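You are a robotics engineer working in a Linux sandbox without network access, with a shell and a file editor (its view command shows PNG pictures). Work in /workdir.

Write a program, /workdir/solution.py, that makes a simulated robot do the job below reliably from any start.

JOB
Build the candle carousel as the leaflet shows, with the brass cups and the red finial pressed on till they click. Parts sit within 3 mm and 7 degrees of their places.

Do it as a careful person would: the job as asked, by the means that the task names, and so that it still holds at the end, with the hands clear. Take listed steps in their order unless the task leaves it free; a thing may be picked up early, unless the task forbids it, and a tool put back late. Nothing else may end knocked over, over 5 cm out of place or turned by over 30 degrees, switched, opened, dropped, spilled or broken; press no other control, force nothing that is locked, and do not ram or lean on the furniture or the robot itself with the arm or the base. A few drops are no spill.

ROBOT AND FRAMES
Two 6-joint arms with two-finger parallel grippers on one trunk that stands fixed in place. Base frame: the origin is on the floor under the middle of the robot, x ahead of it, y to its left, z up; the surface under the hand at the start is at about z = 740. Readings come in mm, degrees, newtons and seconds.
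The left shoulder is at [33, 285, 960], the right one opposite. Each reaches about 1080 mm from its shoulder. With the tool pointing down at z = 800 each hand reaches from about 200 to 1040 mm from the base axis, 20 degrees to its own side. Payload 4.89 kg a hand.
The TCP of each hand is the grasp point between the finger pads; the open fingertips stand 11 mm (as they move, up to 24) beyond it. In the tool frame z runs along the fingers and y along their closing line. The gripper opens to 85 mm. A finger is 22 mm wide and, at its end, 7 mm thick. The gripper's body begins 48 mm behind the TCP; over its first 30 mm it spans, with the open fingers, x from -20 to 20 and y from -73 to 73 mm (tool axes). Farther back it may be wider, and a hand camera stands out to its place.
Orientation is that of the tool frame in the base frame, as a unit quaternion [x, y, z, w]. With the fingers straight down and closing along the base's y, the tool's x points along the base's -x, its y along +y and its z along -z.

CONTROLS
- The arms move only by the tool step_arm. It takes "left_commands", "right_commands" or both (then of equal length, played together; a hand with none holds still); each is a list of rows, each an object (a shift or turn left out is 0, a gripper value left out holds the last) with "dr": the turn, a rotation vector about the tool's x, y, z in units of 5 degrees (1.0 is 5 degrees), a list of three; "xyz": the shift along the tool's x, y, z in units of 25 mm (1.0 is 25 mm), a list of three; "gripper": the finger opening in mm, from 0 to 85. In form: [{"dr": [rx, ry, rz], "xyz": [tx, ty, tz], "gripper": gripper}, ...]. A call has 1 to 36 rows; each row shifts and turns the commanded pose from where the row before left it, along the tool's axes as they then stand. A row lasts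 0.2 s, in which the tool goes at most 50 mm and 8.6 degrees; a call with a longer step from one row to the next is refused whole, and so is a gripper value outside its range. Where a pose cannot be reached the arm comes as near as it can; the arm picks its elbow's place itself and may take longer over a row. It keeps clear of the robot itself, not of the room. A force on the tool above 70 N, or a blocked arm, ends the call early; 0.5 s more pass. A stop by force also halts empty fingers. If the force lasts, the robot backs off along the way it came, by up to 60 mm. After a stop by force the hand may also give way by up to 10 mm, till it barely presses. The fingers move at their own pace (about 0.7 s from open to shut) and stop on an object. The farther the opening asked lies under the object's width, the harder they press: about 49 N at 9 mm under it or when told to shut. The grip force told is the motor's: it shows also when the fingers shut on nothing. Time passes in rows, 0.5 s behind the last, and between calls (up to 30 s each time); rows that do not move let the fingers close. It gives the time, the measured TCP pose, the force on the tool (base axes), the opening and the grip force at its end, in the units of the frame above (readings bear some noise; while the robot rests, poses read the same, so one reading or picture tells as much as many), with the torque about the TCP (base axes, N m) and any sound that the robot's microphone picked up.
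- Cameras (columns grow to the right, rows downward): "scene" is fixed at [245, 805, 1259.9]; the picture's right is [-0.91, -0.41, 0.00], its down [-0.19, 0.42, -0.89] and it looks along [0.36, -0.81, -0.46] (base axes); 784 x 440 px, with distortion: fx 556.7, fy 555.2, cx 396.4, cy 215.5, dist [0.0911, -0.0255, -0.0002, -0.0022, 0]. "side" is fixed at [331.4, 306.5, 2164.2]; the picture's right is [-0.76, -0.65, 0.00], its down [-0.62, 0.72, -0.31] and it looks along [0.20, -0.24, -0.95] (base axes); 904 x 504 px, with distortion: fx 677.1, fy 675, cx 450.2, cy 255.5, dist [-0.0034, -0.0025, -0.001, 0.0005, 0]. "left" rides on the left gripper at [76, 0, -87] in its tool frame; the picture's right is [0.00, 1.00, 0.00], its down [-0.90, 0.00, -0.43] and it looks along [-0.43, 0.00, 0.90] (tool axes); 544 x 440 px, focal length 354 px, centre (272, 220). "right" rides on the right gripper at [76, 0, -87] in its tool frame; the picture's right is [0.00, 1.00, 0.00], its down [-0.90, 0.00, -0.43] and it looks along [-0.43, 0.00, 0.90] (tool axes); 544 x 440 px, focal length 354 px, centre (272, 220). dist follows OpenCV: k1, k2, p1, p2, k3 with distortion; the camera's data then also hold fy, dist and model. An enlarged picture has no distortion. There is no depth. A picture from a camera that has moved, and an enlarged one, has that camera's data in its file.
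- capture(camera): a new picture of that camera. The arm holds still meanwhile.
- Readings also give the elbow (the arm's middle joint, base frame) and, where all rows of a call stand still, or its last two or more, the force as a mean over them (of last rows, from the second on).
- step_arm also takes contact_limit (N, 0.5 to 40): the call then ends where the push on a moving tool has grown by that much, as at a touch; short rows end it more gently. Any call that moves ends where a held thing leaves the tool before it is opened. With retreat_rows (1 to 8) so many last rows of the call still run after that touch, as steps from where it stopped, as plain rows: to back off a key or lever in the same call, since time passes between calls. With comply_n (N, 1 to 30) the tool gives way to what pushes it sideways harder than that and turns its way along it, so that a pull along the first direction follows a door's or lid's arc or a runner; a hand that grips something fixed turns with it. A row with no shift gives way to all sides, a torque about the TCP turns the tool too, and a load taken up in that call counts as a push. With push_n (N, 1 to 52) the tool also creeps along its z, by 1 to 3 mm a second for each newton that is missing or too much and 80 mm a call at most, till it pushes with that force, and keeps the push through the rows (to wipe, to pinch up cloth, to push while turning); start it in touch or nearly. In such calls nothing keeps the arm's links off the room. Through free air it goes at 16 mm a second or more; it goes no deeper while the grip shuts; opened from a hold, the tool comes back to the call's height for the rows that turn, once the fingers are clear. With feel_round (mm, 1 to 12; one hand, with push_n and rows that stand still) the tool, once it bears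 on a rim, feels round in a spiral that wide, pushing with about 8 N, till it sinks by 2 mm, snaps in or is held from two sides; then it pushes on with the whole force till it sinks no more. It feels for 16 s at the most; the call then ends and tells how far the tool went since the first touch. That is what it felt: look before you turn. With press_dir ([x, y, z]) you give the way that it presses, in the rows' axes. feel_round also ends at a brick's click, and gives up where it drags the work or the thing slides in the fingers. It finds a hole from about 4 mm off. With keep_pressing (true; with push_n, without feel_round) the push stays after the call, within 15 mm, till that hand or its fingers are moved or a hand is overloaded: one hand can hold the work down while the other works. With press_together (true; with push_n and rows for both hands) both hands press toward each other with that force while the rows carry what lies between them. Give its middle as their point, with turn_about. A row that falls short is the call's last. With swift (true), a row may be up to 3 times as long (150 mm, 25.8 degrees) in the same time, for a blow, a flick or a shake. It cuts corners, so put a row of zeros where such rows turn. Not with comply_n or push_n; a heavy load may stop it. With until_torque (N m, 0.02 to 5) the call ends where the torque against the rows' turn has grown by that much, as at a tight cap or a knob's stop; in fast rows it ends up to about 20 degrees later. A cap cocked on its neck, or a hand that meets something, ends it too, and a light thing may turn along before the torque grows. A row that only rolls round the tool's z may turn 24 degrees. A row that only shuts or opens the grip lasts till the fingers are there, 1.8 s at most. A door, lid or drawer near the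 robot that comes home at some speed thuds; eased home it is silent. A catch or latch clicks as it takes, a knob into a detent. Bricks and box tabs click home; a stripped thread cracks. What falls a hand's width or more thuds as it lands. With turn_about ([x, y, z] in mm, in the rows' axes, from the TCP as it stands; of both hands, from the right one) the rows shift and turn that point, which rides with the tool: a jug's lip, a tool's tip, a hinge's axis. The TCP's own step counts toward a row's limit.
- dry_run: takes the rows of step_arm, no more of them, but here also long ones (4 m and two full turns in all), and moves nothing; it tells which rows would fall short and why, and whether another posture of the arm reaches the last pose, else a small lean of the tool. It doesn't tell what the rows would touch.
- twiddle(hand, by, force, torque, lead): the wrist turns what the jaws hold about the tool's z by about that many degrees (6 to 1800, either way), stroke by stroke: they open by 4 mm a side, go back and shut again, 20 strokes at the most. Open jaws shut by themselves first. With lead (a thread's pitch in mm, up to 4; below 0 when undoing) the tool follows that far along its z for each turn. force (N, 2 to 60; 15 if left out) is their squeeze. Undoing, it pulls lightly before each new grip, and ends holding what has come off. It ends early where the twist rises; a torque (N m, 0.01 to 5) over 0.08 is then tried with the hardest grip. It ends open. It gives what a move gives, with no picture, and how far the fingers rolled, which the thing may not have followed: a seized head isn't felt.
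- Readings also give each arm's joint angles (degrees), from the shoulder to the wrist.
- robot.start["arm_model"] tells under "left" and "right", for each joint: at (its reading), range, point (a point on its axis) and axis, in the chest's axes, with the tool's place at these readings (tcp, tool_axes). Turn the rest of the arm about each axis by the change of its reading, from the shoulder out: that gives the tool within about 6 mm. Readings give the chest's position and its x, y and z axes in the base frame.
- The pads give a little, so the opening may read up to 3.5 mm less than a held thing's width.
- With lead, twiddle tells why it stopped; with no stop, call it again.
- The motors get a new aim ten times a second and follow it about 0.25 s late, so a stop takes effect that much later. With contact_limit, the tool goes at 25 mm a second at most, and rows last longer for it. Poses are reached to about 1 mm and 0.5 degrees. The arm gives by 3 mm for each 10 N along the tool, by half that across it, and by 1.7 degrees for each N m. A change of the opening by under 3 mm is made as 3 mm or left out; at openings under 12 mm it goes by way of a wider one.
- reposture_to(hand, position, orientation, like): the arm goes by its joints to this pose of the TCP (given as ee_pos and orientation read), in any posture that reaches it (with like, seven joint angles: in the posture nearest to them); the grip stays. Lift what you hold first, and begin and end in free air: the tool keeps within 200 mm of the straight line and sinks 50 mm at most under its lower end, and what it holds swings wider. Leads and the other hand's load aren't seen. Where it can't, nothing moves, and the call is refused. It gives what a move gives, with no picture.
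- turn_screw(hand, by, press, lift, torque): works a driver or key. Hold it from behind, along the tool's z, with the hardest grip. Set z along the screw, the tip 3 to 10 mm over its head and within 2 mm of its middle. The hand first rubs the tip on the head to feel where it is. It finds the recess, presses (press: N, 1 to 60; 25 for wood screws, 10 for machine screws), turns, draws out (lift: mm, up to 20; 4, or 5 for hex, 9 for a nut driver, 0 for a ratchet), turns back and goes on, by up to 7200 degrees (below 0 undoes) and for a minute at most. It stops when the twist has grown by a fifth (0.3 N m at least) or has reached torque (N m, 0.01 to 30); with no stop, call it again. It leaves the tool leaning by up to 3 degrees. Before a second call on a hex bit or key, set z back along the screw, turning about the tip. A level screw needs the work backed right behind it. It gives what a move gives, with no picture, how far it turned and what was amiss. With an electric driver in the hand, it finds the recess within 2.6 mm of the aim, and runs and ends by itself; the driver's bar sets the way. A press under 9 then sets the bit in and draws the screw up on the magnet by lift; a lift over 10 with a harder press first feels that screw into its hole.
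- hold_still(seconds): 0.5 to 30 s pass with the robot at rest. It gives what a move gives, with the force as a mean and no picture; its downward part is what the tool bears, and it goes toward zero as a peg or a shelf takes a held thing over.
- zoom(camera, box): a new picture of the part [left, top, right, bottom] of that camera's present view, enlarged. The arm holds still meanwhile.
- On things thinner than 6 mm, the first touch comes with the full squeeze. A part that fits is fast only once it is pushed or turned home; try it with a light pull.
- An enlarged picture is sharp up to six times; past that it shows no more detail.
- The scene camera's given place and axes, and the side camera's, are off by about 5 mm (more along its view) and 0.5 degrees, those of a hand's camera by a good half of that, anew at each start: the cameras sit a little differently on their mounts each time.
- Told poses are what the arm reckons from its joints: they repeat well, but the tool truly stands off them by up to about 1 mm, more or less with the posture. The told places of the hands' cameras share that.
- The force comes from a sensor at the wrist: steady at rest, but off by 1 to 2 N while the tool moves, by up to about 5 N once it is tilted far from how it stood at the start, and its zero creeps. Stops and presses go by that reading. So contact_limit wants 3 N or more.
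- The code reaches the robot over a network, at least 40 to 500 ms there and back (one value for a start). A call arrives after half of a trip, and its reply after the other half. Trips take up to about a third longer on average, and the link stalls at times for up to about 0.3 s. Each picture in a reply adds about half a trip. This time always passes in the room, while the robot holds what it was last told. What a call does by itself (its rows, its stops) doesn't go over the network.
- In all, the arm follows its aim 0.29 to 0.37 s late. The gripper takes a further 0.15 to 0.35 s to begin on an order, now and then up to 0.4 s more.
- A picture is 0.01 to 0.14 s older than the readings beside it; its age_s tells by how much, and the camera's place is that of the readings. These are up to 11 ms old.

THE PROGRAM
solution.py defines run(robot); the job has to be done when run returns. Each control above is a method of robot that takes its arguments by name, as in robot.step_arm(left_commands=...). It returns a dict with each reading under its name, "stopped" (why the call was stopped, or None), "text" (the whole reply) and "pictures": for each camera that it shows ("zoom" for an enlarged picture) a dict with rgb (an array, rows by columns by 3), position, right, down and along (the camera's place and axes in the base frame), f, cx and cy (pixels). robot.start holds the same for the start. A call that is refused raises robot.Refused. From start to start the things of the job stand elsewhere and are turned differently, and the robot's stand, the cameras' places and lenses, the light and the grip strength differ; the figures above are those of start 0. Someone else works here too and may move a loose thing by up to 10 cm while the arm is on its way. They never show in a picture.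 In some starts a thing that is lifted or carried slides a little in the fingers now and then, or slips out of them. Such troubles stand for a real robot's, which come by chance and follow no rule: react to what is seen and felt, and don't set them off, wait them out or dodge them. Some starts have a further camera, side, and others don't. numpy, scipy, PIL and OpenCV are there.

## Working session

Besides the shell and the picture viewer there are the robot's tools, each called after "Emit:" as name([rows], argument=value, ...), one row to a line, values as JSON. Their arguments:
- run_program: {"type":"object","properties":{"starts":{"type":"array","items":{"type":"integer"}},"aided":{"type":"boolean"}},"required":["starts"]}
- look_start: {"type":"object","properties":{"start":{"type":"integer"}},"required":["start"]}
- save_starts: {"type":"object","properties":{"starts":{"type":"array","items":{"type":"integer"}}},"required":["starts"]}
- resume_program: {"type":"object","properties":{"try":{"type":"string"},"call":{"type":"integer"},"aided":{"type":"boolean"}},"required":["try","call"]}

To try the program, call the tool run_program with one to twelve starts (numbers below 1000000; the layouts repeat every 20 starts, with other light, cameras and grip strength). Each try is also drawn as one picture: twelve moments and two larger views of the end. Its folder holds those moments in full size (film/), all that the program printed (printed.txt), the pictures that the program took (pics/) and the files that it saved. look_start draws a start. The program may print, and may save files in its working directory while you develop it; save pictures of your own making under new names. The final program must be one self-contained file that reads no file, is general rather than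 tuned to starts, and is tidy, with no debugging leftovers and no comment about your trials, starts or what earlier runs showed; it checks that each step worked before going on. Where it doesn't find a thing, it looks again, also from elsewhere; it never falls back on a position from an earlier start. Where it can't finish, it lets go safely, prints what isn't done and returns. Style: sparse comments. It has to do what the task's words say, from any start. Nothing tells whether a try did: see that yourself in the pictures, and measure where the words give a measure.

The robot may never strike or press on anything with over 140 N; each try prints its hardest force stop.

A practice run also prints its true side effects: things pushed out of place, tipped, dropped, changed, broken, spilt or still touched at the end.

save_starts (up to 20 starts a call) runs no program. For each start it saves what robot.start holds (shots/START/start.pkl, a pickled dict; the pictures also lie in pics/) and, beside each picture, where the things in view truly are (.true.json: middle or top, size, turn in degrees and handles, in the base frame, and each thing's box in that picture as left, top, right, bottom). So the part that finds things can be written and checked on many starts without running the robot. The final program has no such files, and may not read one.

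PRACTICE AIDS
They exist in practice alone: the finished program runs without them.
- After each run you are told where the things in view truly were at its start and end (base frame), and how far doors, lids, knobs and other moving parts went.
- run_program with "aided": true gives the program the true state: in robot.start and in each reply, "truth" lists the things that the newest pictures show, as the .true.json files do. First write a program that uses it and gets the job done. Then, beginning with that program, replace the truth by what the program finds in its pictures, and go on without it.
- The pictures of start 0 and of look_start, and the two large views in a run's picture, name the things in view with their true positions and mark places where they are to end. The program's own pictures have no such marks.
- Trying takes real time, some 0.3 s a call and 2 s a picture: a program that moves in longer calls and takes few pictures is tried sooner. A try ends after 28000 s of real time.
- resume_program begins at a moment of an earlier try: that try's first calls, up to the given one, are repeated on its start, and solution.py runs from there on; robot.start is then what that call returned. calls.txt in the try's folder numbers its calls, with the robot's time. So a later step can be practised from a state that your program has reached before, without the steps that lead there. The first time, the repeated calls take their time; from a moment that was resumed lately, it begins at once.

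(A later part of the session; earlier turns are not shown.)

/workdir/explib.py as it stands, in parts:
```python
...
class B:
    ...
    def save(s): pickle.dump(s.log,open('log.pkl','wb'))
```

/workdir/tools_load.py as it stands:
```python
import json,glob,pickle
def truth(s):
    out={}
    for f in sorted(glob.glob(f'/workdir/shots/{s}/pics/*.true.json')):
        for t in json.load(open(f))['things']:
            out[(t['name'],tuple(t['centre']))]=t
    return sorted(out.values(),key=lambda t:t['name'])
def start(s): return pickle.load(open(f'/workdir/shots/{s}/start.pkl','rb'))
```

```bash
cd /workdir; head -c 5000 runs/003_start0/printed.txt | grep -v "^right_\|^chest"; cat > mosaic.py <<'E'
import pickle, sys, numpy as np, cv2
from PIL import Image
def mosaic(ims,cols,out,scale=1.0,names=None):
    ims=[cv2.resize(np.ascontiguousarray(i),None,fx=scale,fy=scale,interpolation=cv2.INTER_AREA) for i in ims]
    H=max(i.shape[0] for i in ims);W=max(i.shape[1] for i in ims)
    rows=(len(ims)+cols-1)//cols
    M=np.zeros((H*rows,W*cols,3),np.uint8)
    for k,i in enumerate(ims):
        i=i.copy()
        if names: cv2.putText(i,str(names[k]),(3,14),0,0.45,(0,255,255),1)
        M[k//cols*H:k//cols*H+i.shape[0],k%cols*W:k%cols*W+i.shape[1]]=i
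    Image.fromarray(M).save(out)
E
python3 -c "
from mosaic import *
L=pickle.load(open('runs/003_start0/log.pkl','rb'))
ks=[k for k in L if k.endswith('_side')]
mosaic([L[k]['rgb'][::-1,::-1] for k in ks],4,'v/a.png',0.75,ks)
ks=[k for k in L if k.endswith('_top')]+['fing85','fing20','fing0']
mosaic([L[k]['rgb'][::-1,::-1] for k in ks],4,'v/b.png',0.7,ks)
"
```

```text
[{'name': 'carousel base', 'centre': [523.0, 58.0, 769.0], 'size': [210.0, 210.0, 59.0], 'yaw': 44.0, 'tilt': 0, 'foot_top_z': [740.0, 799.0]}, {'name': 'steel bearing', 'centre': [805.0, 328.0, 746.0], 'size': [22.0, 22.0, 12.0], 'yaw': -58.0, 'tilt': 0, 'foot_top_z': [740.0, 752.0]}]
right [ 450. -450. 1026.] [ 450.3 -449.8 1025.5] None 85.3 [0.2, 0.1, -0.2]
left [523.  58. 900.] [523.   57.6 899.5] None 85.3 [-0.1, 0.3, 0.6]
left [523.  58. 900.] [523.3  57.9 899.8] None 85.3 [-0.3, 0.2, 0.4]
left [523.  58. 900.] [523.2  58.1 900.2] None 85.3 [-0.5, -0.1, 0.3]
left [523.  58. 900.] [522.9  58.2 899.8] None 85.3 [0.0, -0.3, 0.7]
left [523.  58. 900.] [523.1  58.2 899.9] None 85.3 [-0.1, -0.1, 0.4]
left [523.  58. 900.] [523.4  58.2 899.8] None 85.3 [0.2, -0.4, 0.2]
left [523.  58. 900.] [523.8  60.  899.6] None 85.3 [-0.2, -0.1, 0.2]
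left [523.  58. 900.] [523.6  58.5 899.8] None 85.3 [0.0, -0.2, 0.4]
left [523.  58. 900.] [522.7  58.1 899.8] None 85.3 [-0.5, 0.1, 0.4]
left [ 523.   58. 1000.] [ 522.3   58.2 1000.4] None 85.3 [0.2, 0.1, -0.1]
left [ 523.   58. 1000.] [ 523.6   57.9 1000.4] None 85.3 [-0.4, -0.2, -0.2]
left [ 523.   58. 1000.] [ 523.1   57.6 1000.4] None 85.3 [-0.1, 0.2, 0.0]
left [ 523.   58. 1000.] [ 523.    57.6 1000.5] None 85.3 [-0.5, 0.0, 0.2]
left [ 523.   58. 1000.] [522.9  57.6 999.4] None 85.3 [-0.1, -0.3, -0.1]
left [ 523.   58. 1000.] [ 522.8   57.6 1000.2] None 85.3 [-0.3, 0.6, 0.3]
left [ 523.   58. 1000.] [ 523.5   59.1 1000.5] None 85.3 [-0.1, 0.2, 0.2]
left [ 523.   58. 1000.] [522.6  58.4 999.8] None 85.3 [0.1, 0.2, 0.1]
left [ 523.   58. 1000.] [522.9  57.9 999.5] None 85.3 [-0.5, 0.3, 0.1]
left [560. 200. 950.] [560.3 200.4 949.9] None 85.3 [-0.6, -0.2, 0.2]
left [560.3 200.4 949.9] [560.2 199.9 950. ] None 85.3 [-0.5, -0.2, 0.3]
left [560.2 199.9 950. ] [560.2 199.9 950. ] None 85.3 [-0.6, -0.4, 0.4]
left [560.2 199.9 950. ] [560.2 199.9 950. ] None 50.3 [-0.6, -0.3, 0.3]
left [560.2 199.9 950. ] [560.2 199.9 950. ] None 50.3 [-0.6, -0.6, 0.6]
left [560.2 199.9 950. ] [560.2 199.9 950. ] None 20.4 [-0.5, -0.2, 0.3]
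left [560.2 199.9 950. ] [560.2 199.9 950. ] None 20.4 [-0.7, -0.4, 0.6]
left [560.2 199.9 950. ] [560.2 199.9 950. ] None 0.0 [-0.5, -0.3, 0.4]
left [560.2 199.9 950. ] [560.2 199.9 950. ] None 0.0 [-0.7, -0.1, 0.6]
left [620. 200. 800.] [620.1 200.1 799.8] None 0.0 [-0.3, -0.4, 0.2]
left [620. 200. 740.] [620.3 200.3 763.5] stopped in row 14 (left hand): the force on the tool changed by as much as was asked; the commanded pose now lies on the row's line, as far along as the tool got 0.0 [-0.8, 0.3, 0.8]
time_s: 67.9
left_ee_pos: [620.3, 200.3, 763.5]
left_orientation: [-0.001, 1.0, 0.002, -0.001]
left_force: [-0.8, 0.3, 0.8]
left_ft_torque: [-0.07, -0.1, 0.01]
left_finger_gap: 0.0
left_finger_force: 35.7
left_joint angles: [8.7, 34.5, 0.0, 106.5, 140.9, 90.2, 8.7]
left_elbow: [297.2, 377.1, 1310.0]
left joints allow a turn about the tool's z of: [180.0, -160.0]
stopped in row 14 (left hand): the force on the tool changed by as much as was asked; the commanded pose now lies on the row's line, as far along as the tool got
left [620. 200. 950.] [619.4 200.1 949.8] None 85.3 [-0.5, 0.3, -0.4]
left [361.9  58.  920.7] [361.2  59.  920.7] None 85.3 [-0.6, -1.0, -0.5]
left [361.9  58.  930.7] [362.2  58.1 930.7] None 85.3 [-0.3, -0.7, -0.8]
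left [336.9 292.  910.7] [340.7 257.  913.6] None 85.3 [-0.4, -1.3, -0.6]
left [336.9 292.  918.7] [340.8 257.  913.6] None 85.3 [-0.4, -1.3, -0.6]
left [525.9 315.  917.7] [525.8 316.1 917.6] None 85.3 [-0.4, -0.3, -0.3]
left [643.9 328.  896.7] [643.8 327.4 897.9] None 85.3 [-0.4, -1.2, -0.5]
left [685.9 228.  901.7] [686.3 227.9 901.1] None 85.3 [-0.2, -1.1, -0.5]
left [640.9  91.  905.7] [640.1  91.3 906.3] None 85.3 [-0.3, -0.5, -0.5]
left [612.9 147.  967.7] [613.  147.5 967.8] None 85.3 [-0.2, -0.7, -0.7]
left [670.3 147.  975.5] [670.6 146.7 976.1] None 85.3 [-0.5, -1.3, -0.1]
left [612.9 147.  930.7] [613.3 147.2 930.1] None 85.3 [-0.2, -0.6, -0.5]
left [ 450.  400. 1000.] [ 450.   399.8 1001. ] None 85.3 [-0.1, -0.1, -0.1]
right [ 631.9 -308.   907.7] [ 631.4 -308.2  907.5] None 85.3 [0.2, -0.7, -0.4]
right [ 631.9 -308.   907.7] [ 632.2 -307.8  907.4] None 85.3 [-0.3, -1.1, -0.4]
right [ 445.9 -247.   925.7] [ 446.7 -247.3  925.5] None 85.3 [0.5, -0.2, -0.5]
right [ 445.9 -247.   935.7] [ 445.  -246.8  936.4] None 85.3 [0.2, -0.2, -0.8]
right [ 599.7 -247.  1005.4] [ 600.3 -247.7 1005.2] None 85.3 [-0.7, 0.3, 0.1]
right [ 599.7 -247.   995.4] [ 599.6 -246.8  996.2] None 85.3 [-0.5, 0.6, 0.9]
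right [ 785.7 -308.   977.4] [ 7
```

View /workdir/v/a.png

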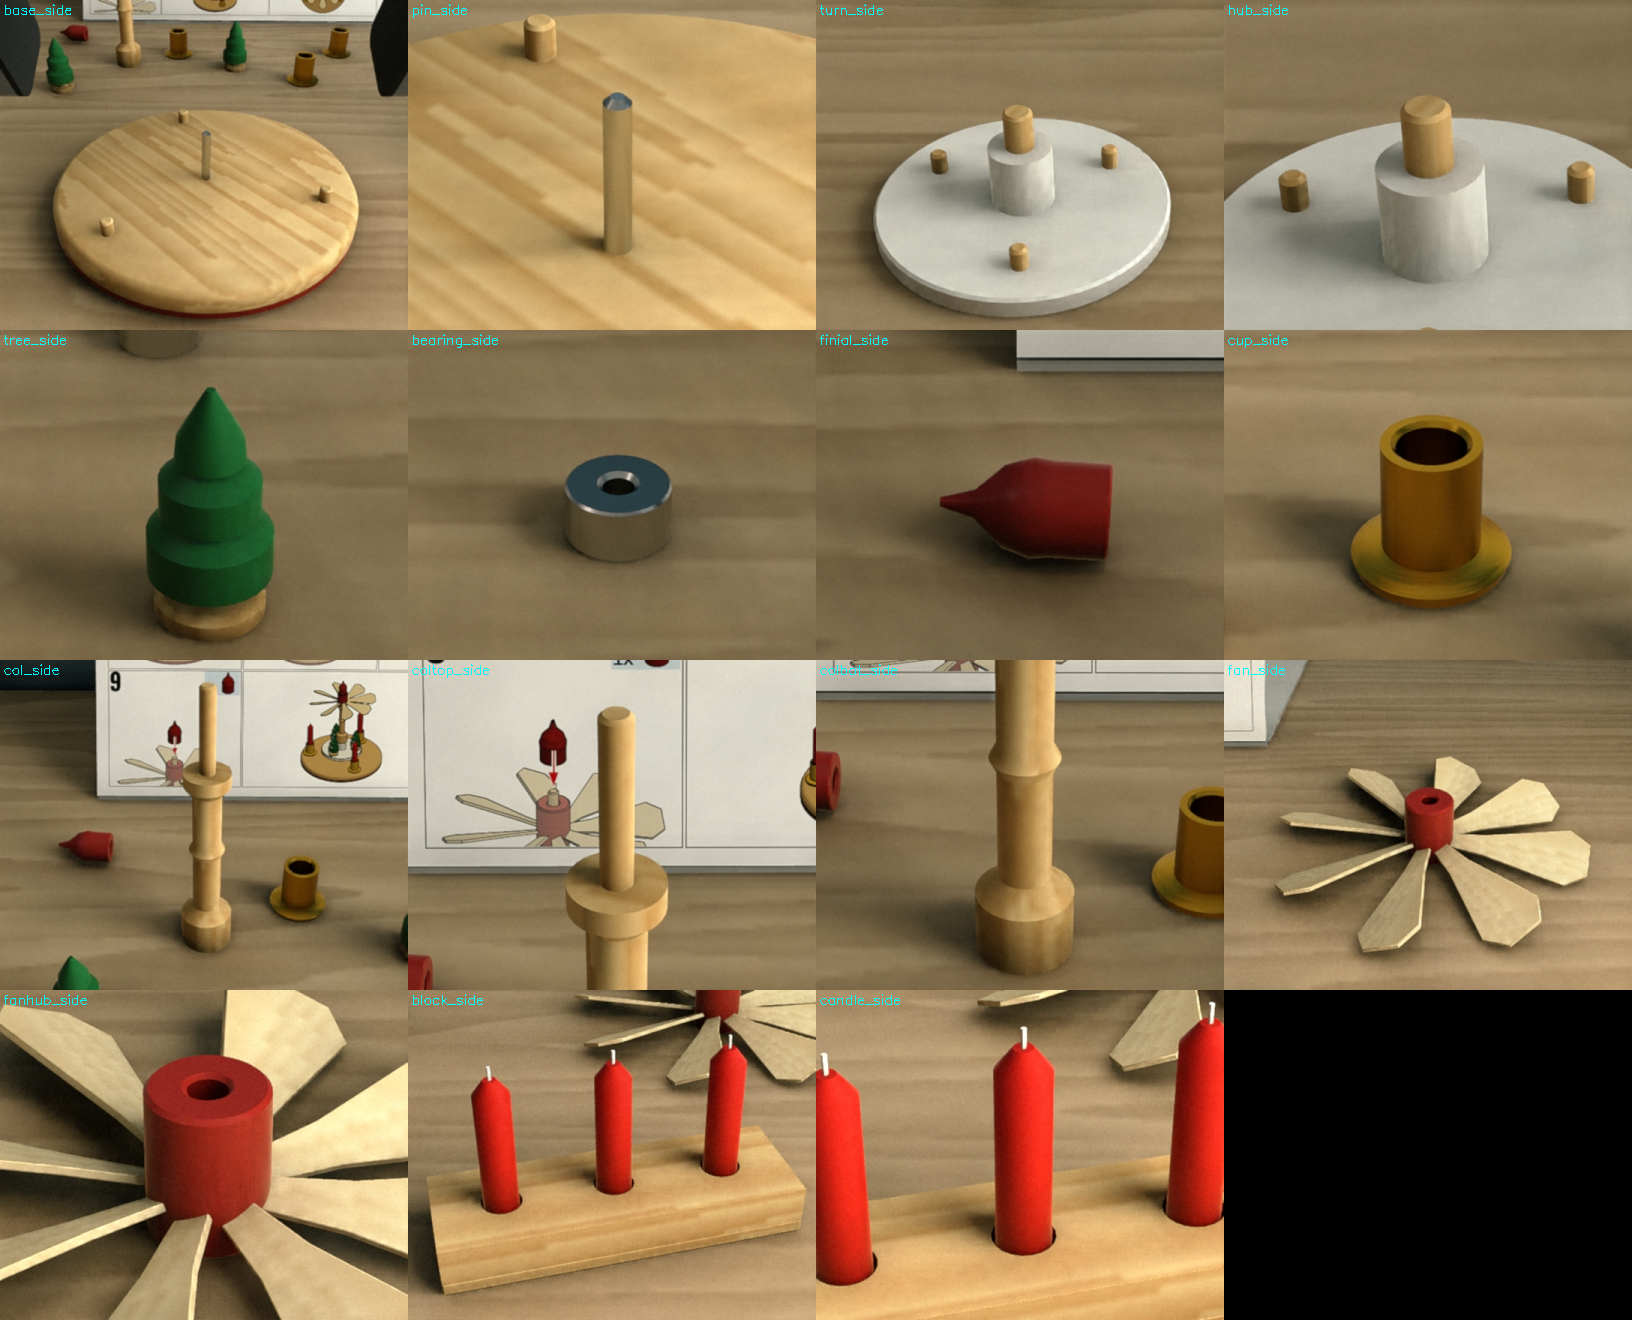

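View /workdir/v/b.png

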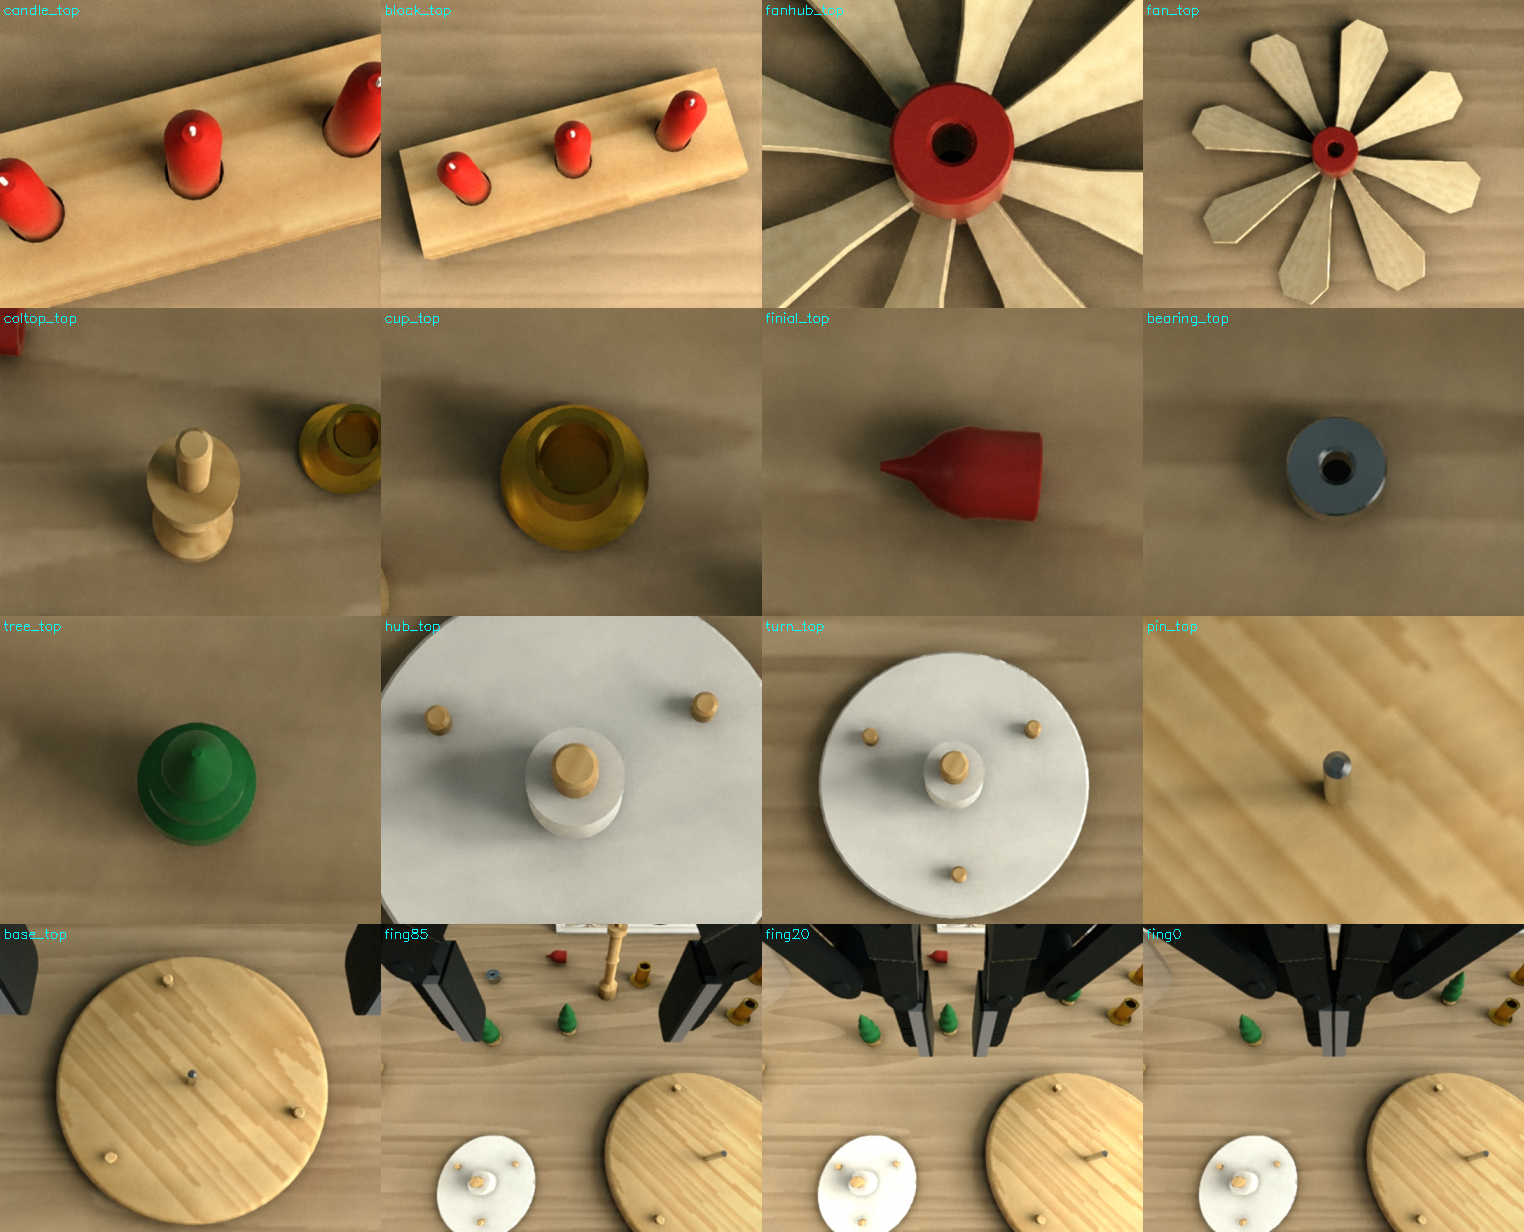

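```bash
cd /workdir; python3 -c "
import pickle,numpy as np
from scipy.spatial.transform import Rotation as Rot
np.set_printoptions(suppress=True,precision=4,linewidth=150)
L=pickle.load(open('runs/003_start0/log.pkl','rb'))
for k,p in list(L.items())[:16]:
    r=p['read']; h='left'
    R=Rot.from_quat(r[h+'_orientation']).as_matrix(); t=np.array(r[h+'_ee_pos'])
    print(k,R.T@(p['position']-t),R.T@p['along'],p['f'],p['cx'],p['cy'],p['age_s'])
from tools_load import *
for s in range(20):
    st=start(s)
    o=[]
    for h in('left','right'):
        p=st['pictures'][h]; R=Rot.from_quat(st[h+'_orientation']).as_matrix(); t=np.array(st[h+'_ee_pos'])
        o+=[(R.T@(p['position']-t)).round(1),(R.T@p['along']).round(3),p['f'],p['rgb'].shape[:2]]
    print(s,*o,st['pictures']['scene']['f'])
"

```

```text
roll900_0 [ 76.5     -0.6532 -86.7033] [-0.429  -0.0028  0.9033] 437.3 272.2 267.1 0.017
roll900_-80 [ 75.7699  -0.6146 -86.5797] [-0.4311 -0.0001  0.9024] 437.7 271.8 267.5 0.015
roll900_-160 [ 75.9376   0.7256 -86.8252] [-0.4305  0.0004  0.9026] 438.2 272.2 268.2 0.017
roll900_80 [ 77.207    0.1308 -86.8639] [-0.4303 -0.0011  0.9027] 437.8 272.4 267.4 0.023
roll900_160 [ 76.5795   1.0531 -87.0072] [-0.4304  0.0002  0.9026] 437.9 270.1 266.2 0.024
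roll1000_0 [ 76.3344  -0.8948 -86.758 ] [-0.4287 -0.0007  0.9035] 611.7 274.2 349.6 0.031
roll1000_-80 [ 75.5408  -0.5531 -86.6904] [-0.4304 -0.0003  0.9026] 610.7 271.1 352.0 0.022
roll1000_-160 [ 75.5768   0.6438 -86.6048] [-0.4316  0.0005  0.9021] 612.5 274.9 348.0 0.043
roll1000_80 [ 77.0643   0.21   -86.8711] [-0.431   0.0002  0.9023] 613.1 270.7 345.9 0.03
roll1000_160 [ 76.8444   0.8378 -86.6818] [-0.4324  0.002   0.9017] 611.4 267.9 350.7 0.031
fing85 [ 76.5038  -0.794  -87.    ] [-0.4286 -0.0003  0.9035] 353.8 272.0 220.0 0.034
fing50 [ 76.4038  -0.7944 -87.1   ] [-0.4287 -0.0003  0.9035] 353.8 272.0 220.0 0.042
fing20 [ 76.4038  -0.7944 -87.1   ] [-0.4286 -0.0003  0.9035] 353.8 272.0 220.0 0.03
fing0 [ 76.4038  -0.7944 -87.1   ] [-0.4287 -0.0003  0.9035] 353.8 272.0 220.0 0.028
grip_closed [ 312.7771  606.356  -309.9   ] [-0.3587 -0.811   0.4621] 1459.1 382.0 431.4 0.103
base_side [ 76.4825  -0.7042 -87.3849] [-0.4281 -0.001   0.9037] 632.3 272.6 220.0 0.041
0 [ 76.6  -0.8 -86.8] [-0.429 -0.001  0.904] 353.8 (440, 544) [ 75.6  -0.2 -88.1] [-0.428  0.     0.904] 353.8 (440, 544) 556.7
1 [ 77.9   0.1 -86.9] [-0.43   0.001  0.903] 353.8 (440, 544) [ 76.2  -0.5 -88.3] [-0.43   0.001  0.903] 353.8 (440, 544) 592.4
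2 [ 77.5  -0.  -86.8] [-0.43   0.     0.903] 353.8 (440, 544) [ 76.5  -0.6 -88.5] [-0.43  -0.001  0.903] 353.8 (440, 544) 592.4
3 [ 76.1  -0.7 -87. ] [-0.43  -0.     0.903] 353.8 (440, 544) [ 75.9   0.1 -87.7] [-0.431  0.     0.903] 353.8 (440, 544) 592.4
4 [ 76.7  -1.1 -87. ] [-0.43   0.001  0.903] 353.8 (440, 544) [ 75.6  -0.2 -88.1] [-0.43   0.001  0.903] 353.8 (440, 544) 592.4
5 [ 77.    1.5 -86.8] [-0.43   0.     0.903] 353.8 (440, 544) [ 76.9  -0.3 -88.5] [-0.43   0.     0.903] 353.8 (440, 544) 592.4
6 [ 76.6  -1.2 -86.8] [-0.432  0.001  0.902] 353.8 (440, 544) [ 75.9  -0.3 -87.9] [-0.431  0.     0.902] 353.8 (440, 544) 590.3
7 [ 75.5   0.6 -86.8] [-0.431  0.001  0.902] 353.8 (440, 544) [ 76.4   0.4 -88.1] [-0.43   0.001  0.903] 353.8 (440, 544) 592.4
8 [ 76.   -1.2 -86.9] [-0.429  0.001  0.903] 353.8 (440, 544) [ 75.5   0.5 -88.5] [-0.43   0.     0.903] 353.8 (440, 544) 590.7
9 [ 75.2  -0.9 -87. ] [-0.429 -0.     0.903] 353.8 (440, 544) [ 75.8   0.3 -88.3] [-0.429  0.001  0.903] 353.8 (440, 544) 592.4
10 [ 76.9   0.4 -86.8] [-0.43   0.     0.903] 353.8 (440, 544) [ 76.7  -0.4 -88.2] [-0.43  -0.     0.903] 353.8 (440, 544) 592.4
11 [ 77.4   0.2 -86.5] [-0.431 -0.001  0.902] 353.8 (440, 544) [ 76.4  -0.7 -88.3] [-0.431 -0.001  0.902] 353.8 (440, 544) 592.4
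12 [ 76.6  -1.2 -87.1] [-0.43  -0.001  0.903] 353.8 (440, 544) [ 75.6  -0.2 -88.2] [-0.431 -0.001  0.903] 353.8 (440, 544) 592.4
13 [ 77.5  -0.4 -86.9] [-0.428  0.     0.904] 353.8 (440, 544) [ 76.1  -0.5 -87.9] [-0.429 -0.     0.903] 353.8 (440, 544) 592.4
14 [ 77.3   0.7 -86.8] [-0.429 -0.001  0.903] 353.8 (440, 544) [ 76.6  -0.4 -88.6] [-0.43  -0.001  0.903] 353.8 (440, 544) 530.8
15 [ 76.7  -1.1 -86.6] [-0.43   0.     0.903] 353.8 (440, 544) [ 75.7  -0.1 -88.3] [-0.429  0.     0.903] 353.8 (440, 544) 592.4
16 [ 76.    0.8 -86.7] [-0.431 -0.     0.902] 353.8 (440, 544) [ 76.6   0.3 -87.8] [-0.432 -0.     0.902] 353.8 (440, 544) 592.4
17 [ 75.8  -0.7 -86.9] [-0.431  0.001  0.902] 353.8 (440, 544) [ 76.1   0.3 -88. ] [-0.431  0.     0.902] 353.8 (440, 544) 592.4
18 [ 77.3  -0.9 -86.9] [-0.431  0.001  0.902] 353.8 (440, 544) [ 75.6  -0.6 -88.6] [-0.429  0.     0.903] 353.8 (440, 544) 592.4
19 [ 76.3   1.5 -86.9] [-0.43  -0.002  0.903] 353.8 (440, 544) [ 77.1   0.  -88.6] [-0.43  -0.002  0.903] 353.8 (440, 544) 592.4
```

```bash
cd /workdir; python3 -c "
from mosaic import *
ims=[np.array(Image.open(f'shots/{s}/pics/000_{h}.png').convert('RGB')) for s in (1,2,5,9,11,12,15,17,19,7) for h in ('right','left')]
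mosaic(ims,4,'v/a.png',0.7)
"
```

```text
(no output)
```

View /workdir/v/a.png

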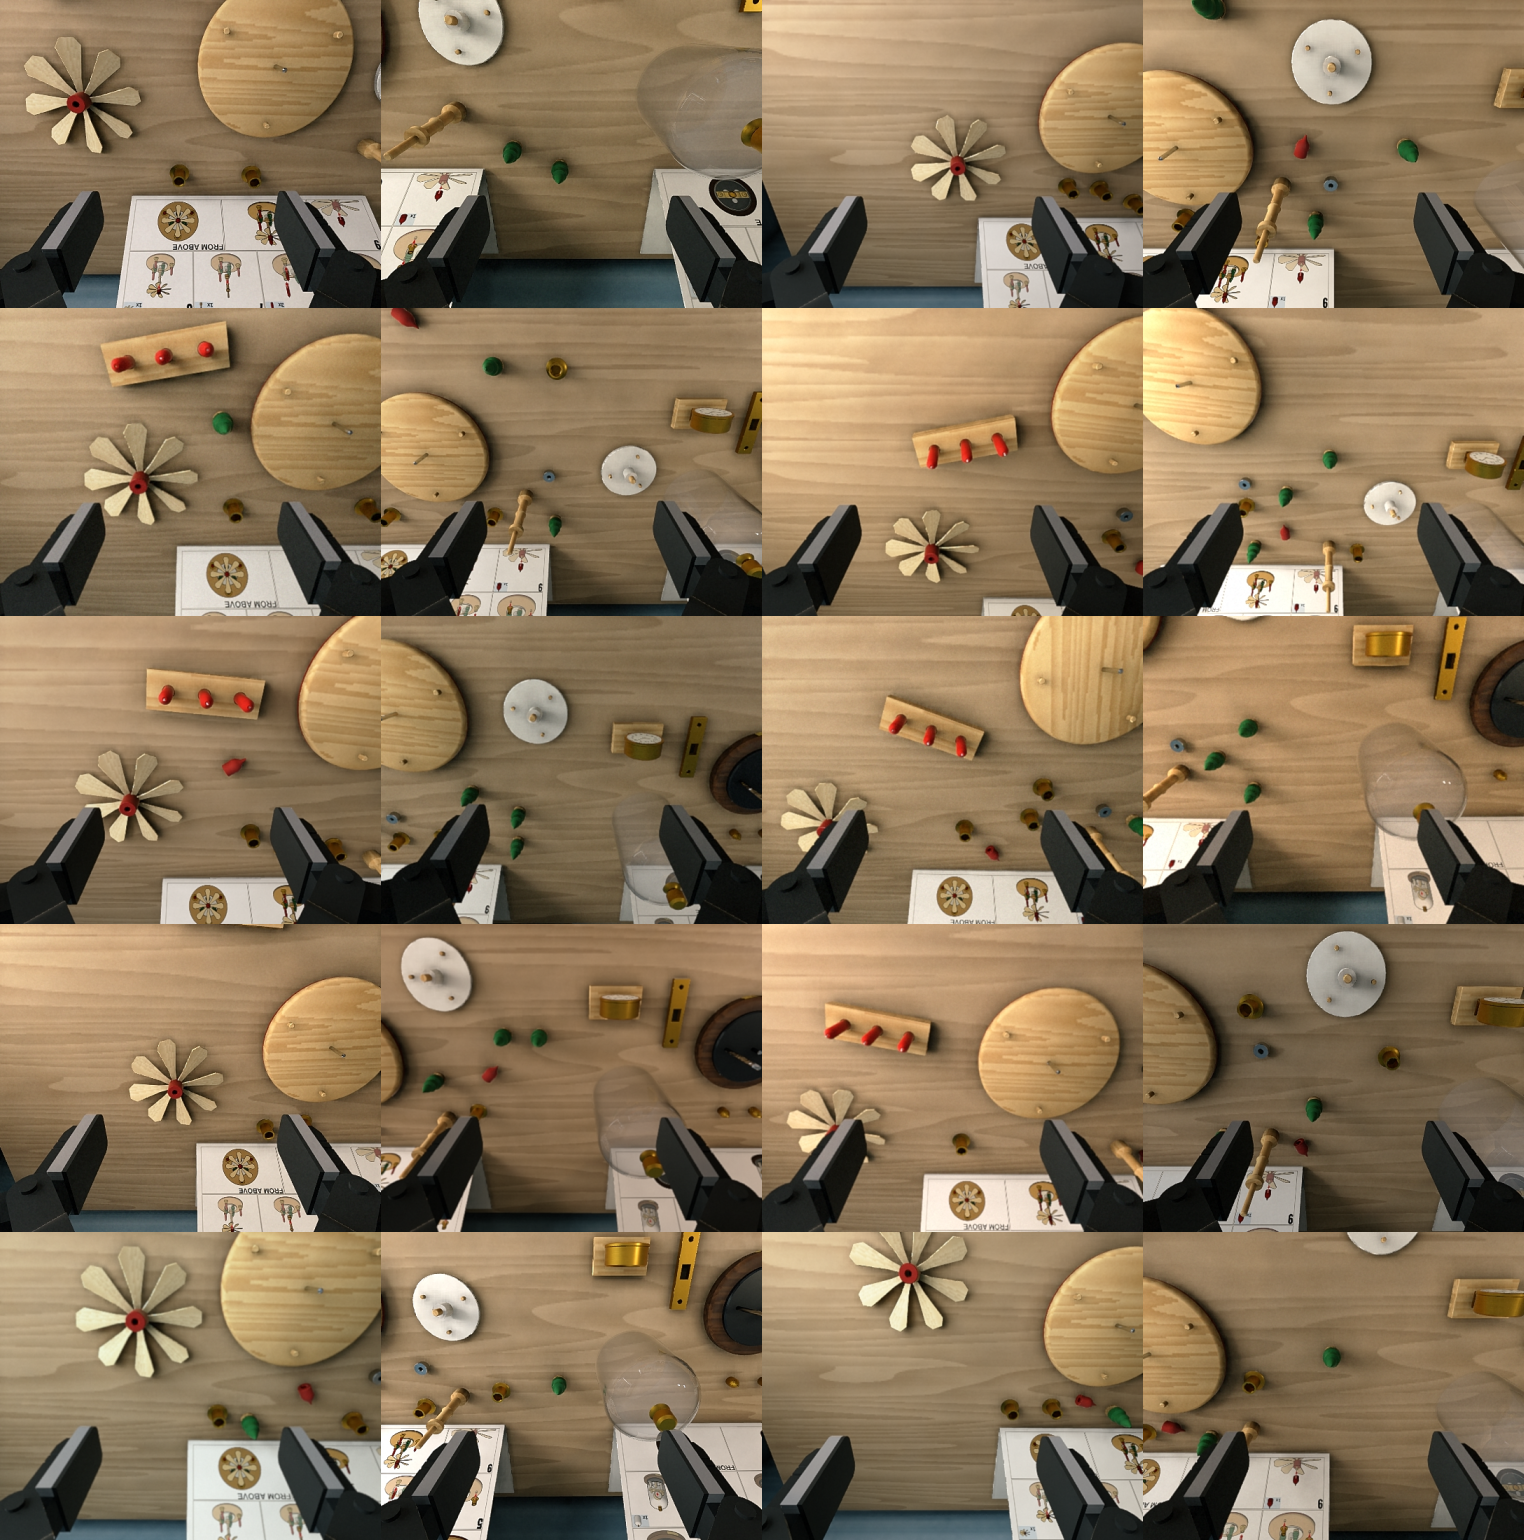

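```bash
mkdir -p /workdir/dev; cd /workdir/dev; cat > geo.py <<'E'
import numpy as np, cv2, pickle, sys
from scipy.spatial.transform import Rotation as Rot
from scipy.optimize import least_squares
sys.path.insert(0,'/workdir')
from mosaic import mosaic
np.set_printoptions(suppress=True,precision=3,linewidth=160)
def rv(v): return Rot.from_rotvec(v).as_matrix()
class Cam:
    def __init__(s,p,cal=np.zeros(6)):
        s.p=p; s.rgb=p['rgb']; s.f=p['f']; s.c=np.array([p['cx'],p['cy']])
        R=np.stack([p['right'],p['down'],p['along']],1)
        u,_,vt=np.linalg.svd(R); s.R0=u@vt; s.t0=np.array(p['position'])
        s.set(cal)
    def set(s,cal):
        s.R=s.R0@rv(cal[3:6]/100); s.t=s.t0+s.R0@cal[:3]
    def proj(s,X):
        q=(X-s.t)@s.R
        return s.f*q[...,:2]/q[...,2:]+s.c
    def onz(s,uv,z):
        d=s.R@np.append((np.array(uv)-s.c)/s.f,1); return s.t+d*(z-s.t[2])/d[2]
def rectify(cam,xy,z0,z1,w,res=10):
    d=np.array(xy)-cam.t[:2]; d/=np.linalg.norm(d); e=np.array([d[1],-d[0],0])
    r=np.arange(-w*res,w*res+1)/res; z=z1-np.arange(0,(z1-z0)*res+1)/res
    P=np.array([*xy,0])+r[None,:,None]*e+z[:,None,None]*np.array([0,0,1.])
    uv=(cam.proj(P)-0.5).astype(np.float32)
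    im=cv2.remap(cam.rgb,uv[...,0],uv[...,1],cv2.INTER_CUBIC)
    return im
E
cat > c1.py <<'E'
from geo import *
L=pickle.load(open('../runs/003_start0/log.pkl','rb'))
ks=[k for k in L if k.startswith('roll')]+['base_top','base_side']
ims=[]
for k in ks:
    c=Cam(L[k]); 
    # rectified to the base top plane
    g=np.arange(-120,120,0.5)
    P=np.stack([523-g[:,None]+0*g[None],58-g[None]+0*g[:,None],759+0*g[None]+0*g[:,None]],-1)
    uv=(c.proj(P)-.5).astype(np.float32)
    ims.append(cv2.remap(c.rgb,uv[...,0],uv[...,1],cv2.INTER_LINEAR))
mosaic(ims[:2]+ims[-2:],4,'../v/a.png',0.8)
E
python3 c1.py
```

```text
(no output)
```

View /workdir/v/a.png

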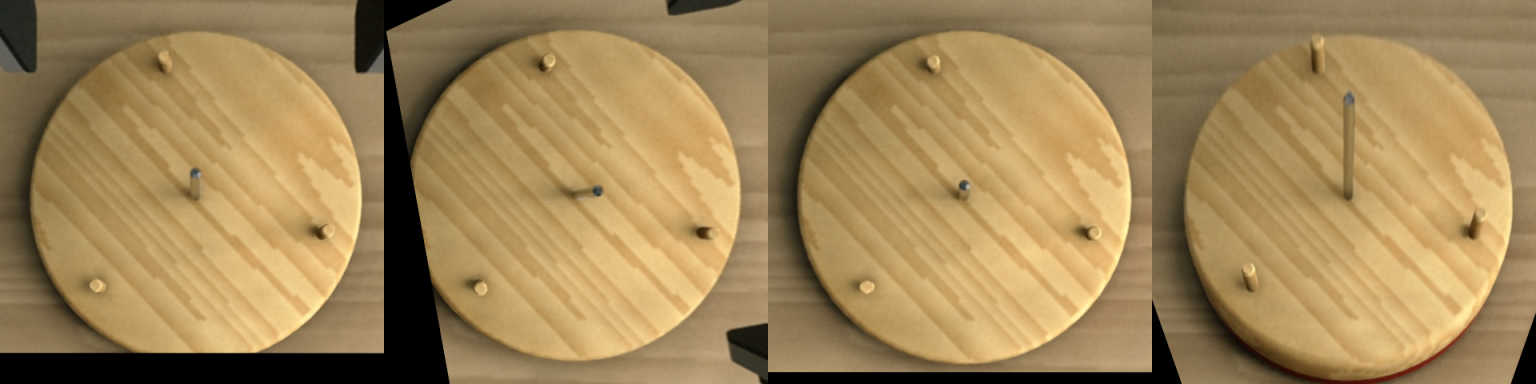

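```bash
cd /workdir/dev; cat > c2.py <<'E'
from geo import *
L=pickle.load(open('../runs/003_start0/log.pkl','rb'))
ks=['base_top']+[k for k in L if k.startswith('roll')]+['base_side','pin_top','pin_side','fing85']
res=0.5
g=np.arange(-120,120,res)
def rect(c,z):
    P=np.stack([523-g[:,None]+0*g[None],58-g[None]+0*g[:,None],z+0*g[None]+0*g[:,None]],-1)
    uv=(c.proj(P)-.5).astype(np.float32)
    im=cv2.remap(c.rgb,uv[...,0],uv[...,1],cv2.INTER_CUBIC).astype(np.float32)
    ok=(uv[...,0]>1)&(uv[...,0]<542)&(uv[...,1]>1)&(uv[...,1]<438)&(im.sum(2)>150)
    gr=np.log(im.sum(2)+10)
    return cv2.GaussianBlur(gr,(0,0),1.2)-cv2.GaussianBlur(gr,(0,0),5),cv2.erode(ok.astype(np.uint8),np.ones((15,15)))>0
def match(cams,z):
    R=[rect(c,z) for c in cams]; obs=[]
    pts=[(i,j) for i in range(60,430,24) for j in range(60,430,24) if 26<np.hypot(g[i],g[j])<72]
    for n,(i,j) in enumerate(pts):
        T=R[0][0][i-20:i+21,j-20:j+21]
        for k in range(len(cams)):
            if not R[k][1][i-20:i+21,j-20:j+21].all(): continue
            S=cv2.matchTemplate(R[k][0][i-36:i+37,j-36:j+37],T,cv2.TM_CCOEFF_NORMED)
            a,b=np.unravel_index(S.argmax(),S.shape)
            if S.max()<0.85 or min(a,b)<1 or max(a,b)>31: continue
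            gy=(S[a+1,b]-S[a-1,b])/2; gx=(S[a,b+1]-S[a,b-1])/2
            H=np.array([[S[a+1,b]+S[a-1,b]-2*S[a,b],(S[a+1,b+1]+S[a-1,b-1]-S[a+1,b-1]-S[a-1,b+1])/4],[0,S[a,b+1]+S[a,b-1]-2*S[a,b]]]);H[1,0]=H[0,1]
            if np.linalg.eigvalsh(-H)[0]<0.002: continue
            d=-np.linalg.solve(H,[gy,gx])
            X=np.array([523-g[i]-(a-16+d[0])*res,58-g[j]-(b-16+d[1])*res,z])
            obs.append((n,k,cams[k].proj(X)))
    return obs
for mode in 'AB':
    cams=[Cam(L[k]) for k in ks]
    if mode=='B':
        for c in cams:
            r=c.p['read']; Rt=c.R0@np.array([[0,-0.903,-0.4297],[1,0,0],[0,-0.4297,0.903]]).T
            c.t0=np.array(r['left_ee_pos'])+Rt@[76.4,0,-87]; c.set(np.zeros(6))
    x=np.zeros(7); x[6]=759
    for it in range(3):
        obs=match(cams,x[6])
        N=np.array([o[0] for o in obs]);K=np.array([o[1] for o in obs]);UV=np.array([o[2] for o in obs])
        def f(x):
            P=np.zeros((len(N),2))
            for k,c in enumerate(cams):
                c.set(x[:6]); m=K==k
                d=np.c_[(UV[m]-c.c)/c.f,np.ones(m.sum())]@c.R.T
                P[m]=(c.t+d*((x[6]-c.t[2])/d[:,2:]))[:,:2]
            M=np.stack([np.bincount(N,P[:,i])/np.maximum(1,np.bincount(N)) for i in(0,1)],1)
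            return (P-M[N]).ravel()
        s=least_squares(f,x,loss='soft_l1',f_scale=0.2); x=s.x; r=f(x).reshape(-1,2)
    print(mode,x,np.median(np.abs(r)))
    for k in range(len(ks)):
        if (K==k).sum(): print('  ',ks[k],(K==k).sum(),np.median(r[K==k],0))
E
python3 c2.py
```

```text
A [ -0.006   1.826   1.71    0.011   0.335  -0.219 760.103] 0.08348055133568089
   base_top 94 [-0.084  0.04 ]
   roll900_0 90 [0.232 0.014]
   roll900_-80 89 [0.094 0.104]
   roll900_-160 90 [ 0.128 -0.008]
   roll900_80 91 [0.195 0.014]
   roll900_160 90 [ 0.049 -0.026]
   roll1000_0 91 [0.026 0.006]
   roll1000_-80 89 [-0.301 -0.003]
   roll1000_-160 90 [-0.073 -0.045]
   roll1000_80 91 [-0.072  0.11 ]
   roll1000_160 91 [-0.09  -0.081]
   base_side 80 [-0.   -0.01]
   pin_top 4 [-0.358 -0.238]
   pin_side 15 [-0.184 -0.198]
   fing85 59 [-0.022 -0.063]
B [ -0.099   1.539   1.875  -0.115   0.358  -0.228 760.168] 0.08486618082446284
   base_top 94 [-0.022  0.031]
   roll900_0 91 [0.166 0.002]
   roll900_-80 88 [0.192 0.001]
   roll900_-160 90 [-0.002  0.039]
   roll900_80 91 [-0.03 -0.1 ]
   roll900_160 90 [0.14  0.077]
   roll1000_0 91 [-0.034  0.107]
   roll1000_-80 89 [-0.153 -0.099]
   roll1000_-160 90 [0.073 0.016]
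   roll1000_80 92 [-0.079 -0.085]
   roll1000_160 90 [-0.24   0.106]
   base_side 79 [ 0.008 -0.045]
   pin_top 4 [-0.866 -0.822]
   pin_side 14 [-0.073 -0.09 ]
   fing85 59 [0.013 0.005]
```

```bash
cd /workdir/dev; cat > c3.py <<'E'
from geo import *
L=pickle.load(open('../runs/003_start0/log.pkl','rb'))
cal=np.array([-0.006,1.826,1.71,0.011,0.335,-0.219])
def grid(k,xy,z0,z1,w,res=8):
    c=Cam(L[k],cal if not k.startswith(('fan','candle','block')) else np.zeros(6))
    im=rectify(c,xy,740+z0,740+z1,w,res)
    im=(255*(im/255.)**0.75).astype(np.uint8)
    o=im.copy()
    for z in range(-20,200,5):
        y=int((z1-z)*res); cv2.line(o,(0,y),(2000,y),(255,255,0),1); 
    for r in range(-60,61,5):
        x=int((r+w)*res); cv2.line(o,(x,0),(x,2000),(255,255,0) if r else (0,0,255),1)
    im=(0.75*im+0.25*o).astype(np.uint8)
    for z in range(-20,200,10): cv2.putText(im,str(z),(0,int((z1-z)*res)+4),0,0.4,(0,0,0),1)
    return im
ims=[grid('tree_side',(687,315),-12,62,20),grid('cup_side',(802,91),-15,45,20),grid('bearing_side',(805,328),-10,25,20),grid('pin_side',(523,58),15,65,20),grid('hub_side',(498,292),-5,50,20),
grid('colbot_side',(774,147),-10,85,20),grid('coltop_side',(774,147),90,160,20),grid('fanhub_side',(793,-308),-10,48,20),grid('candle_side',(607,-247),10,85,20),grid('col_side',(774,147),40,135,20)]
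mosaic(ims,5,'../v/a.png')
E
python3 c3.py
```

```text
(no output)
```

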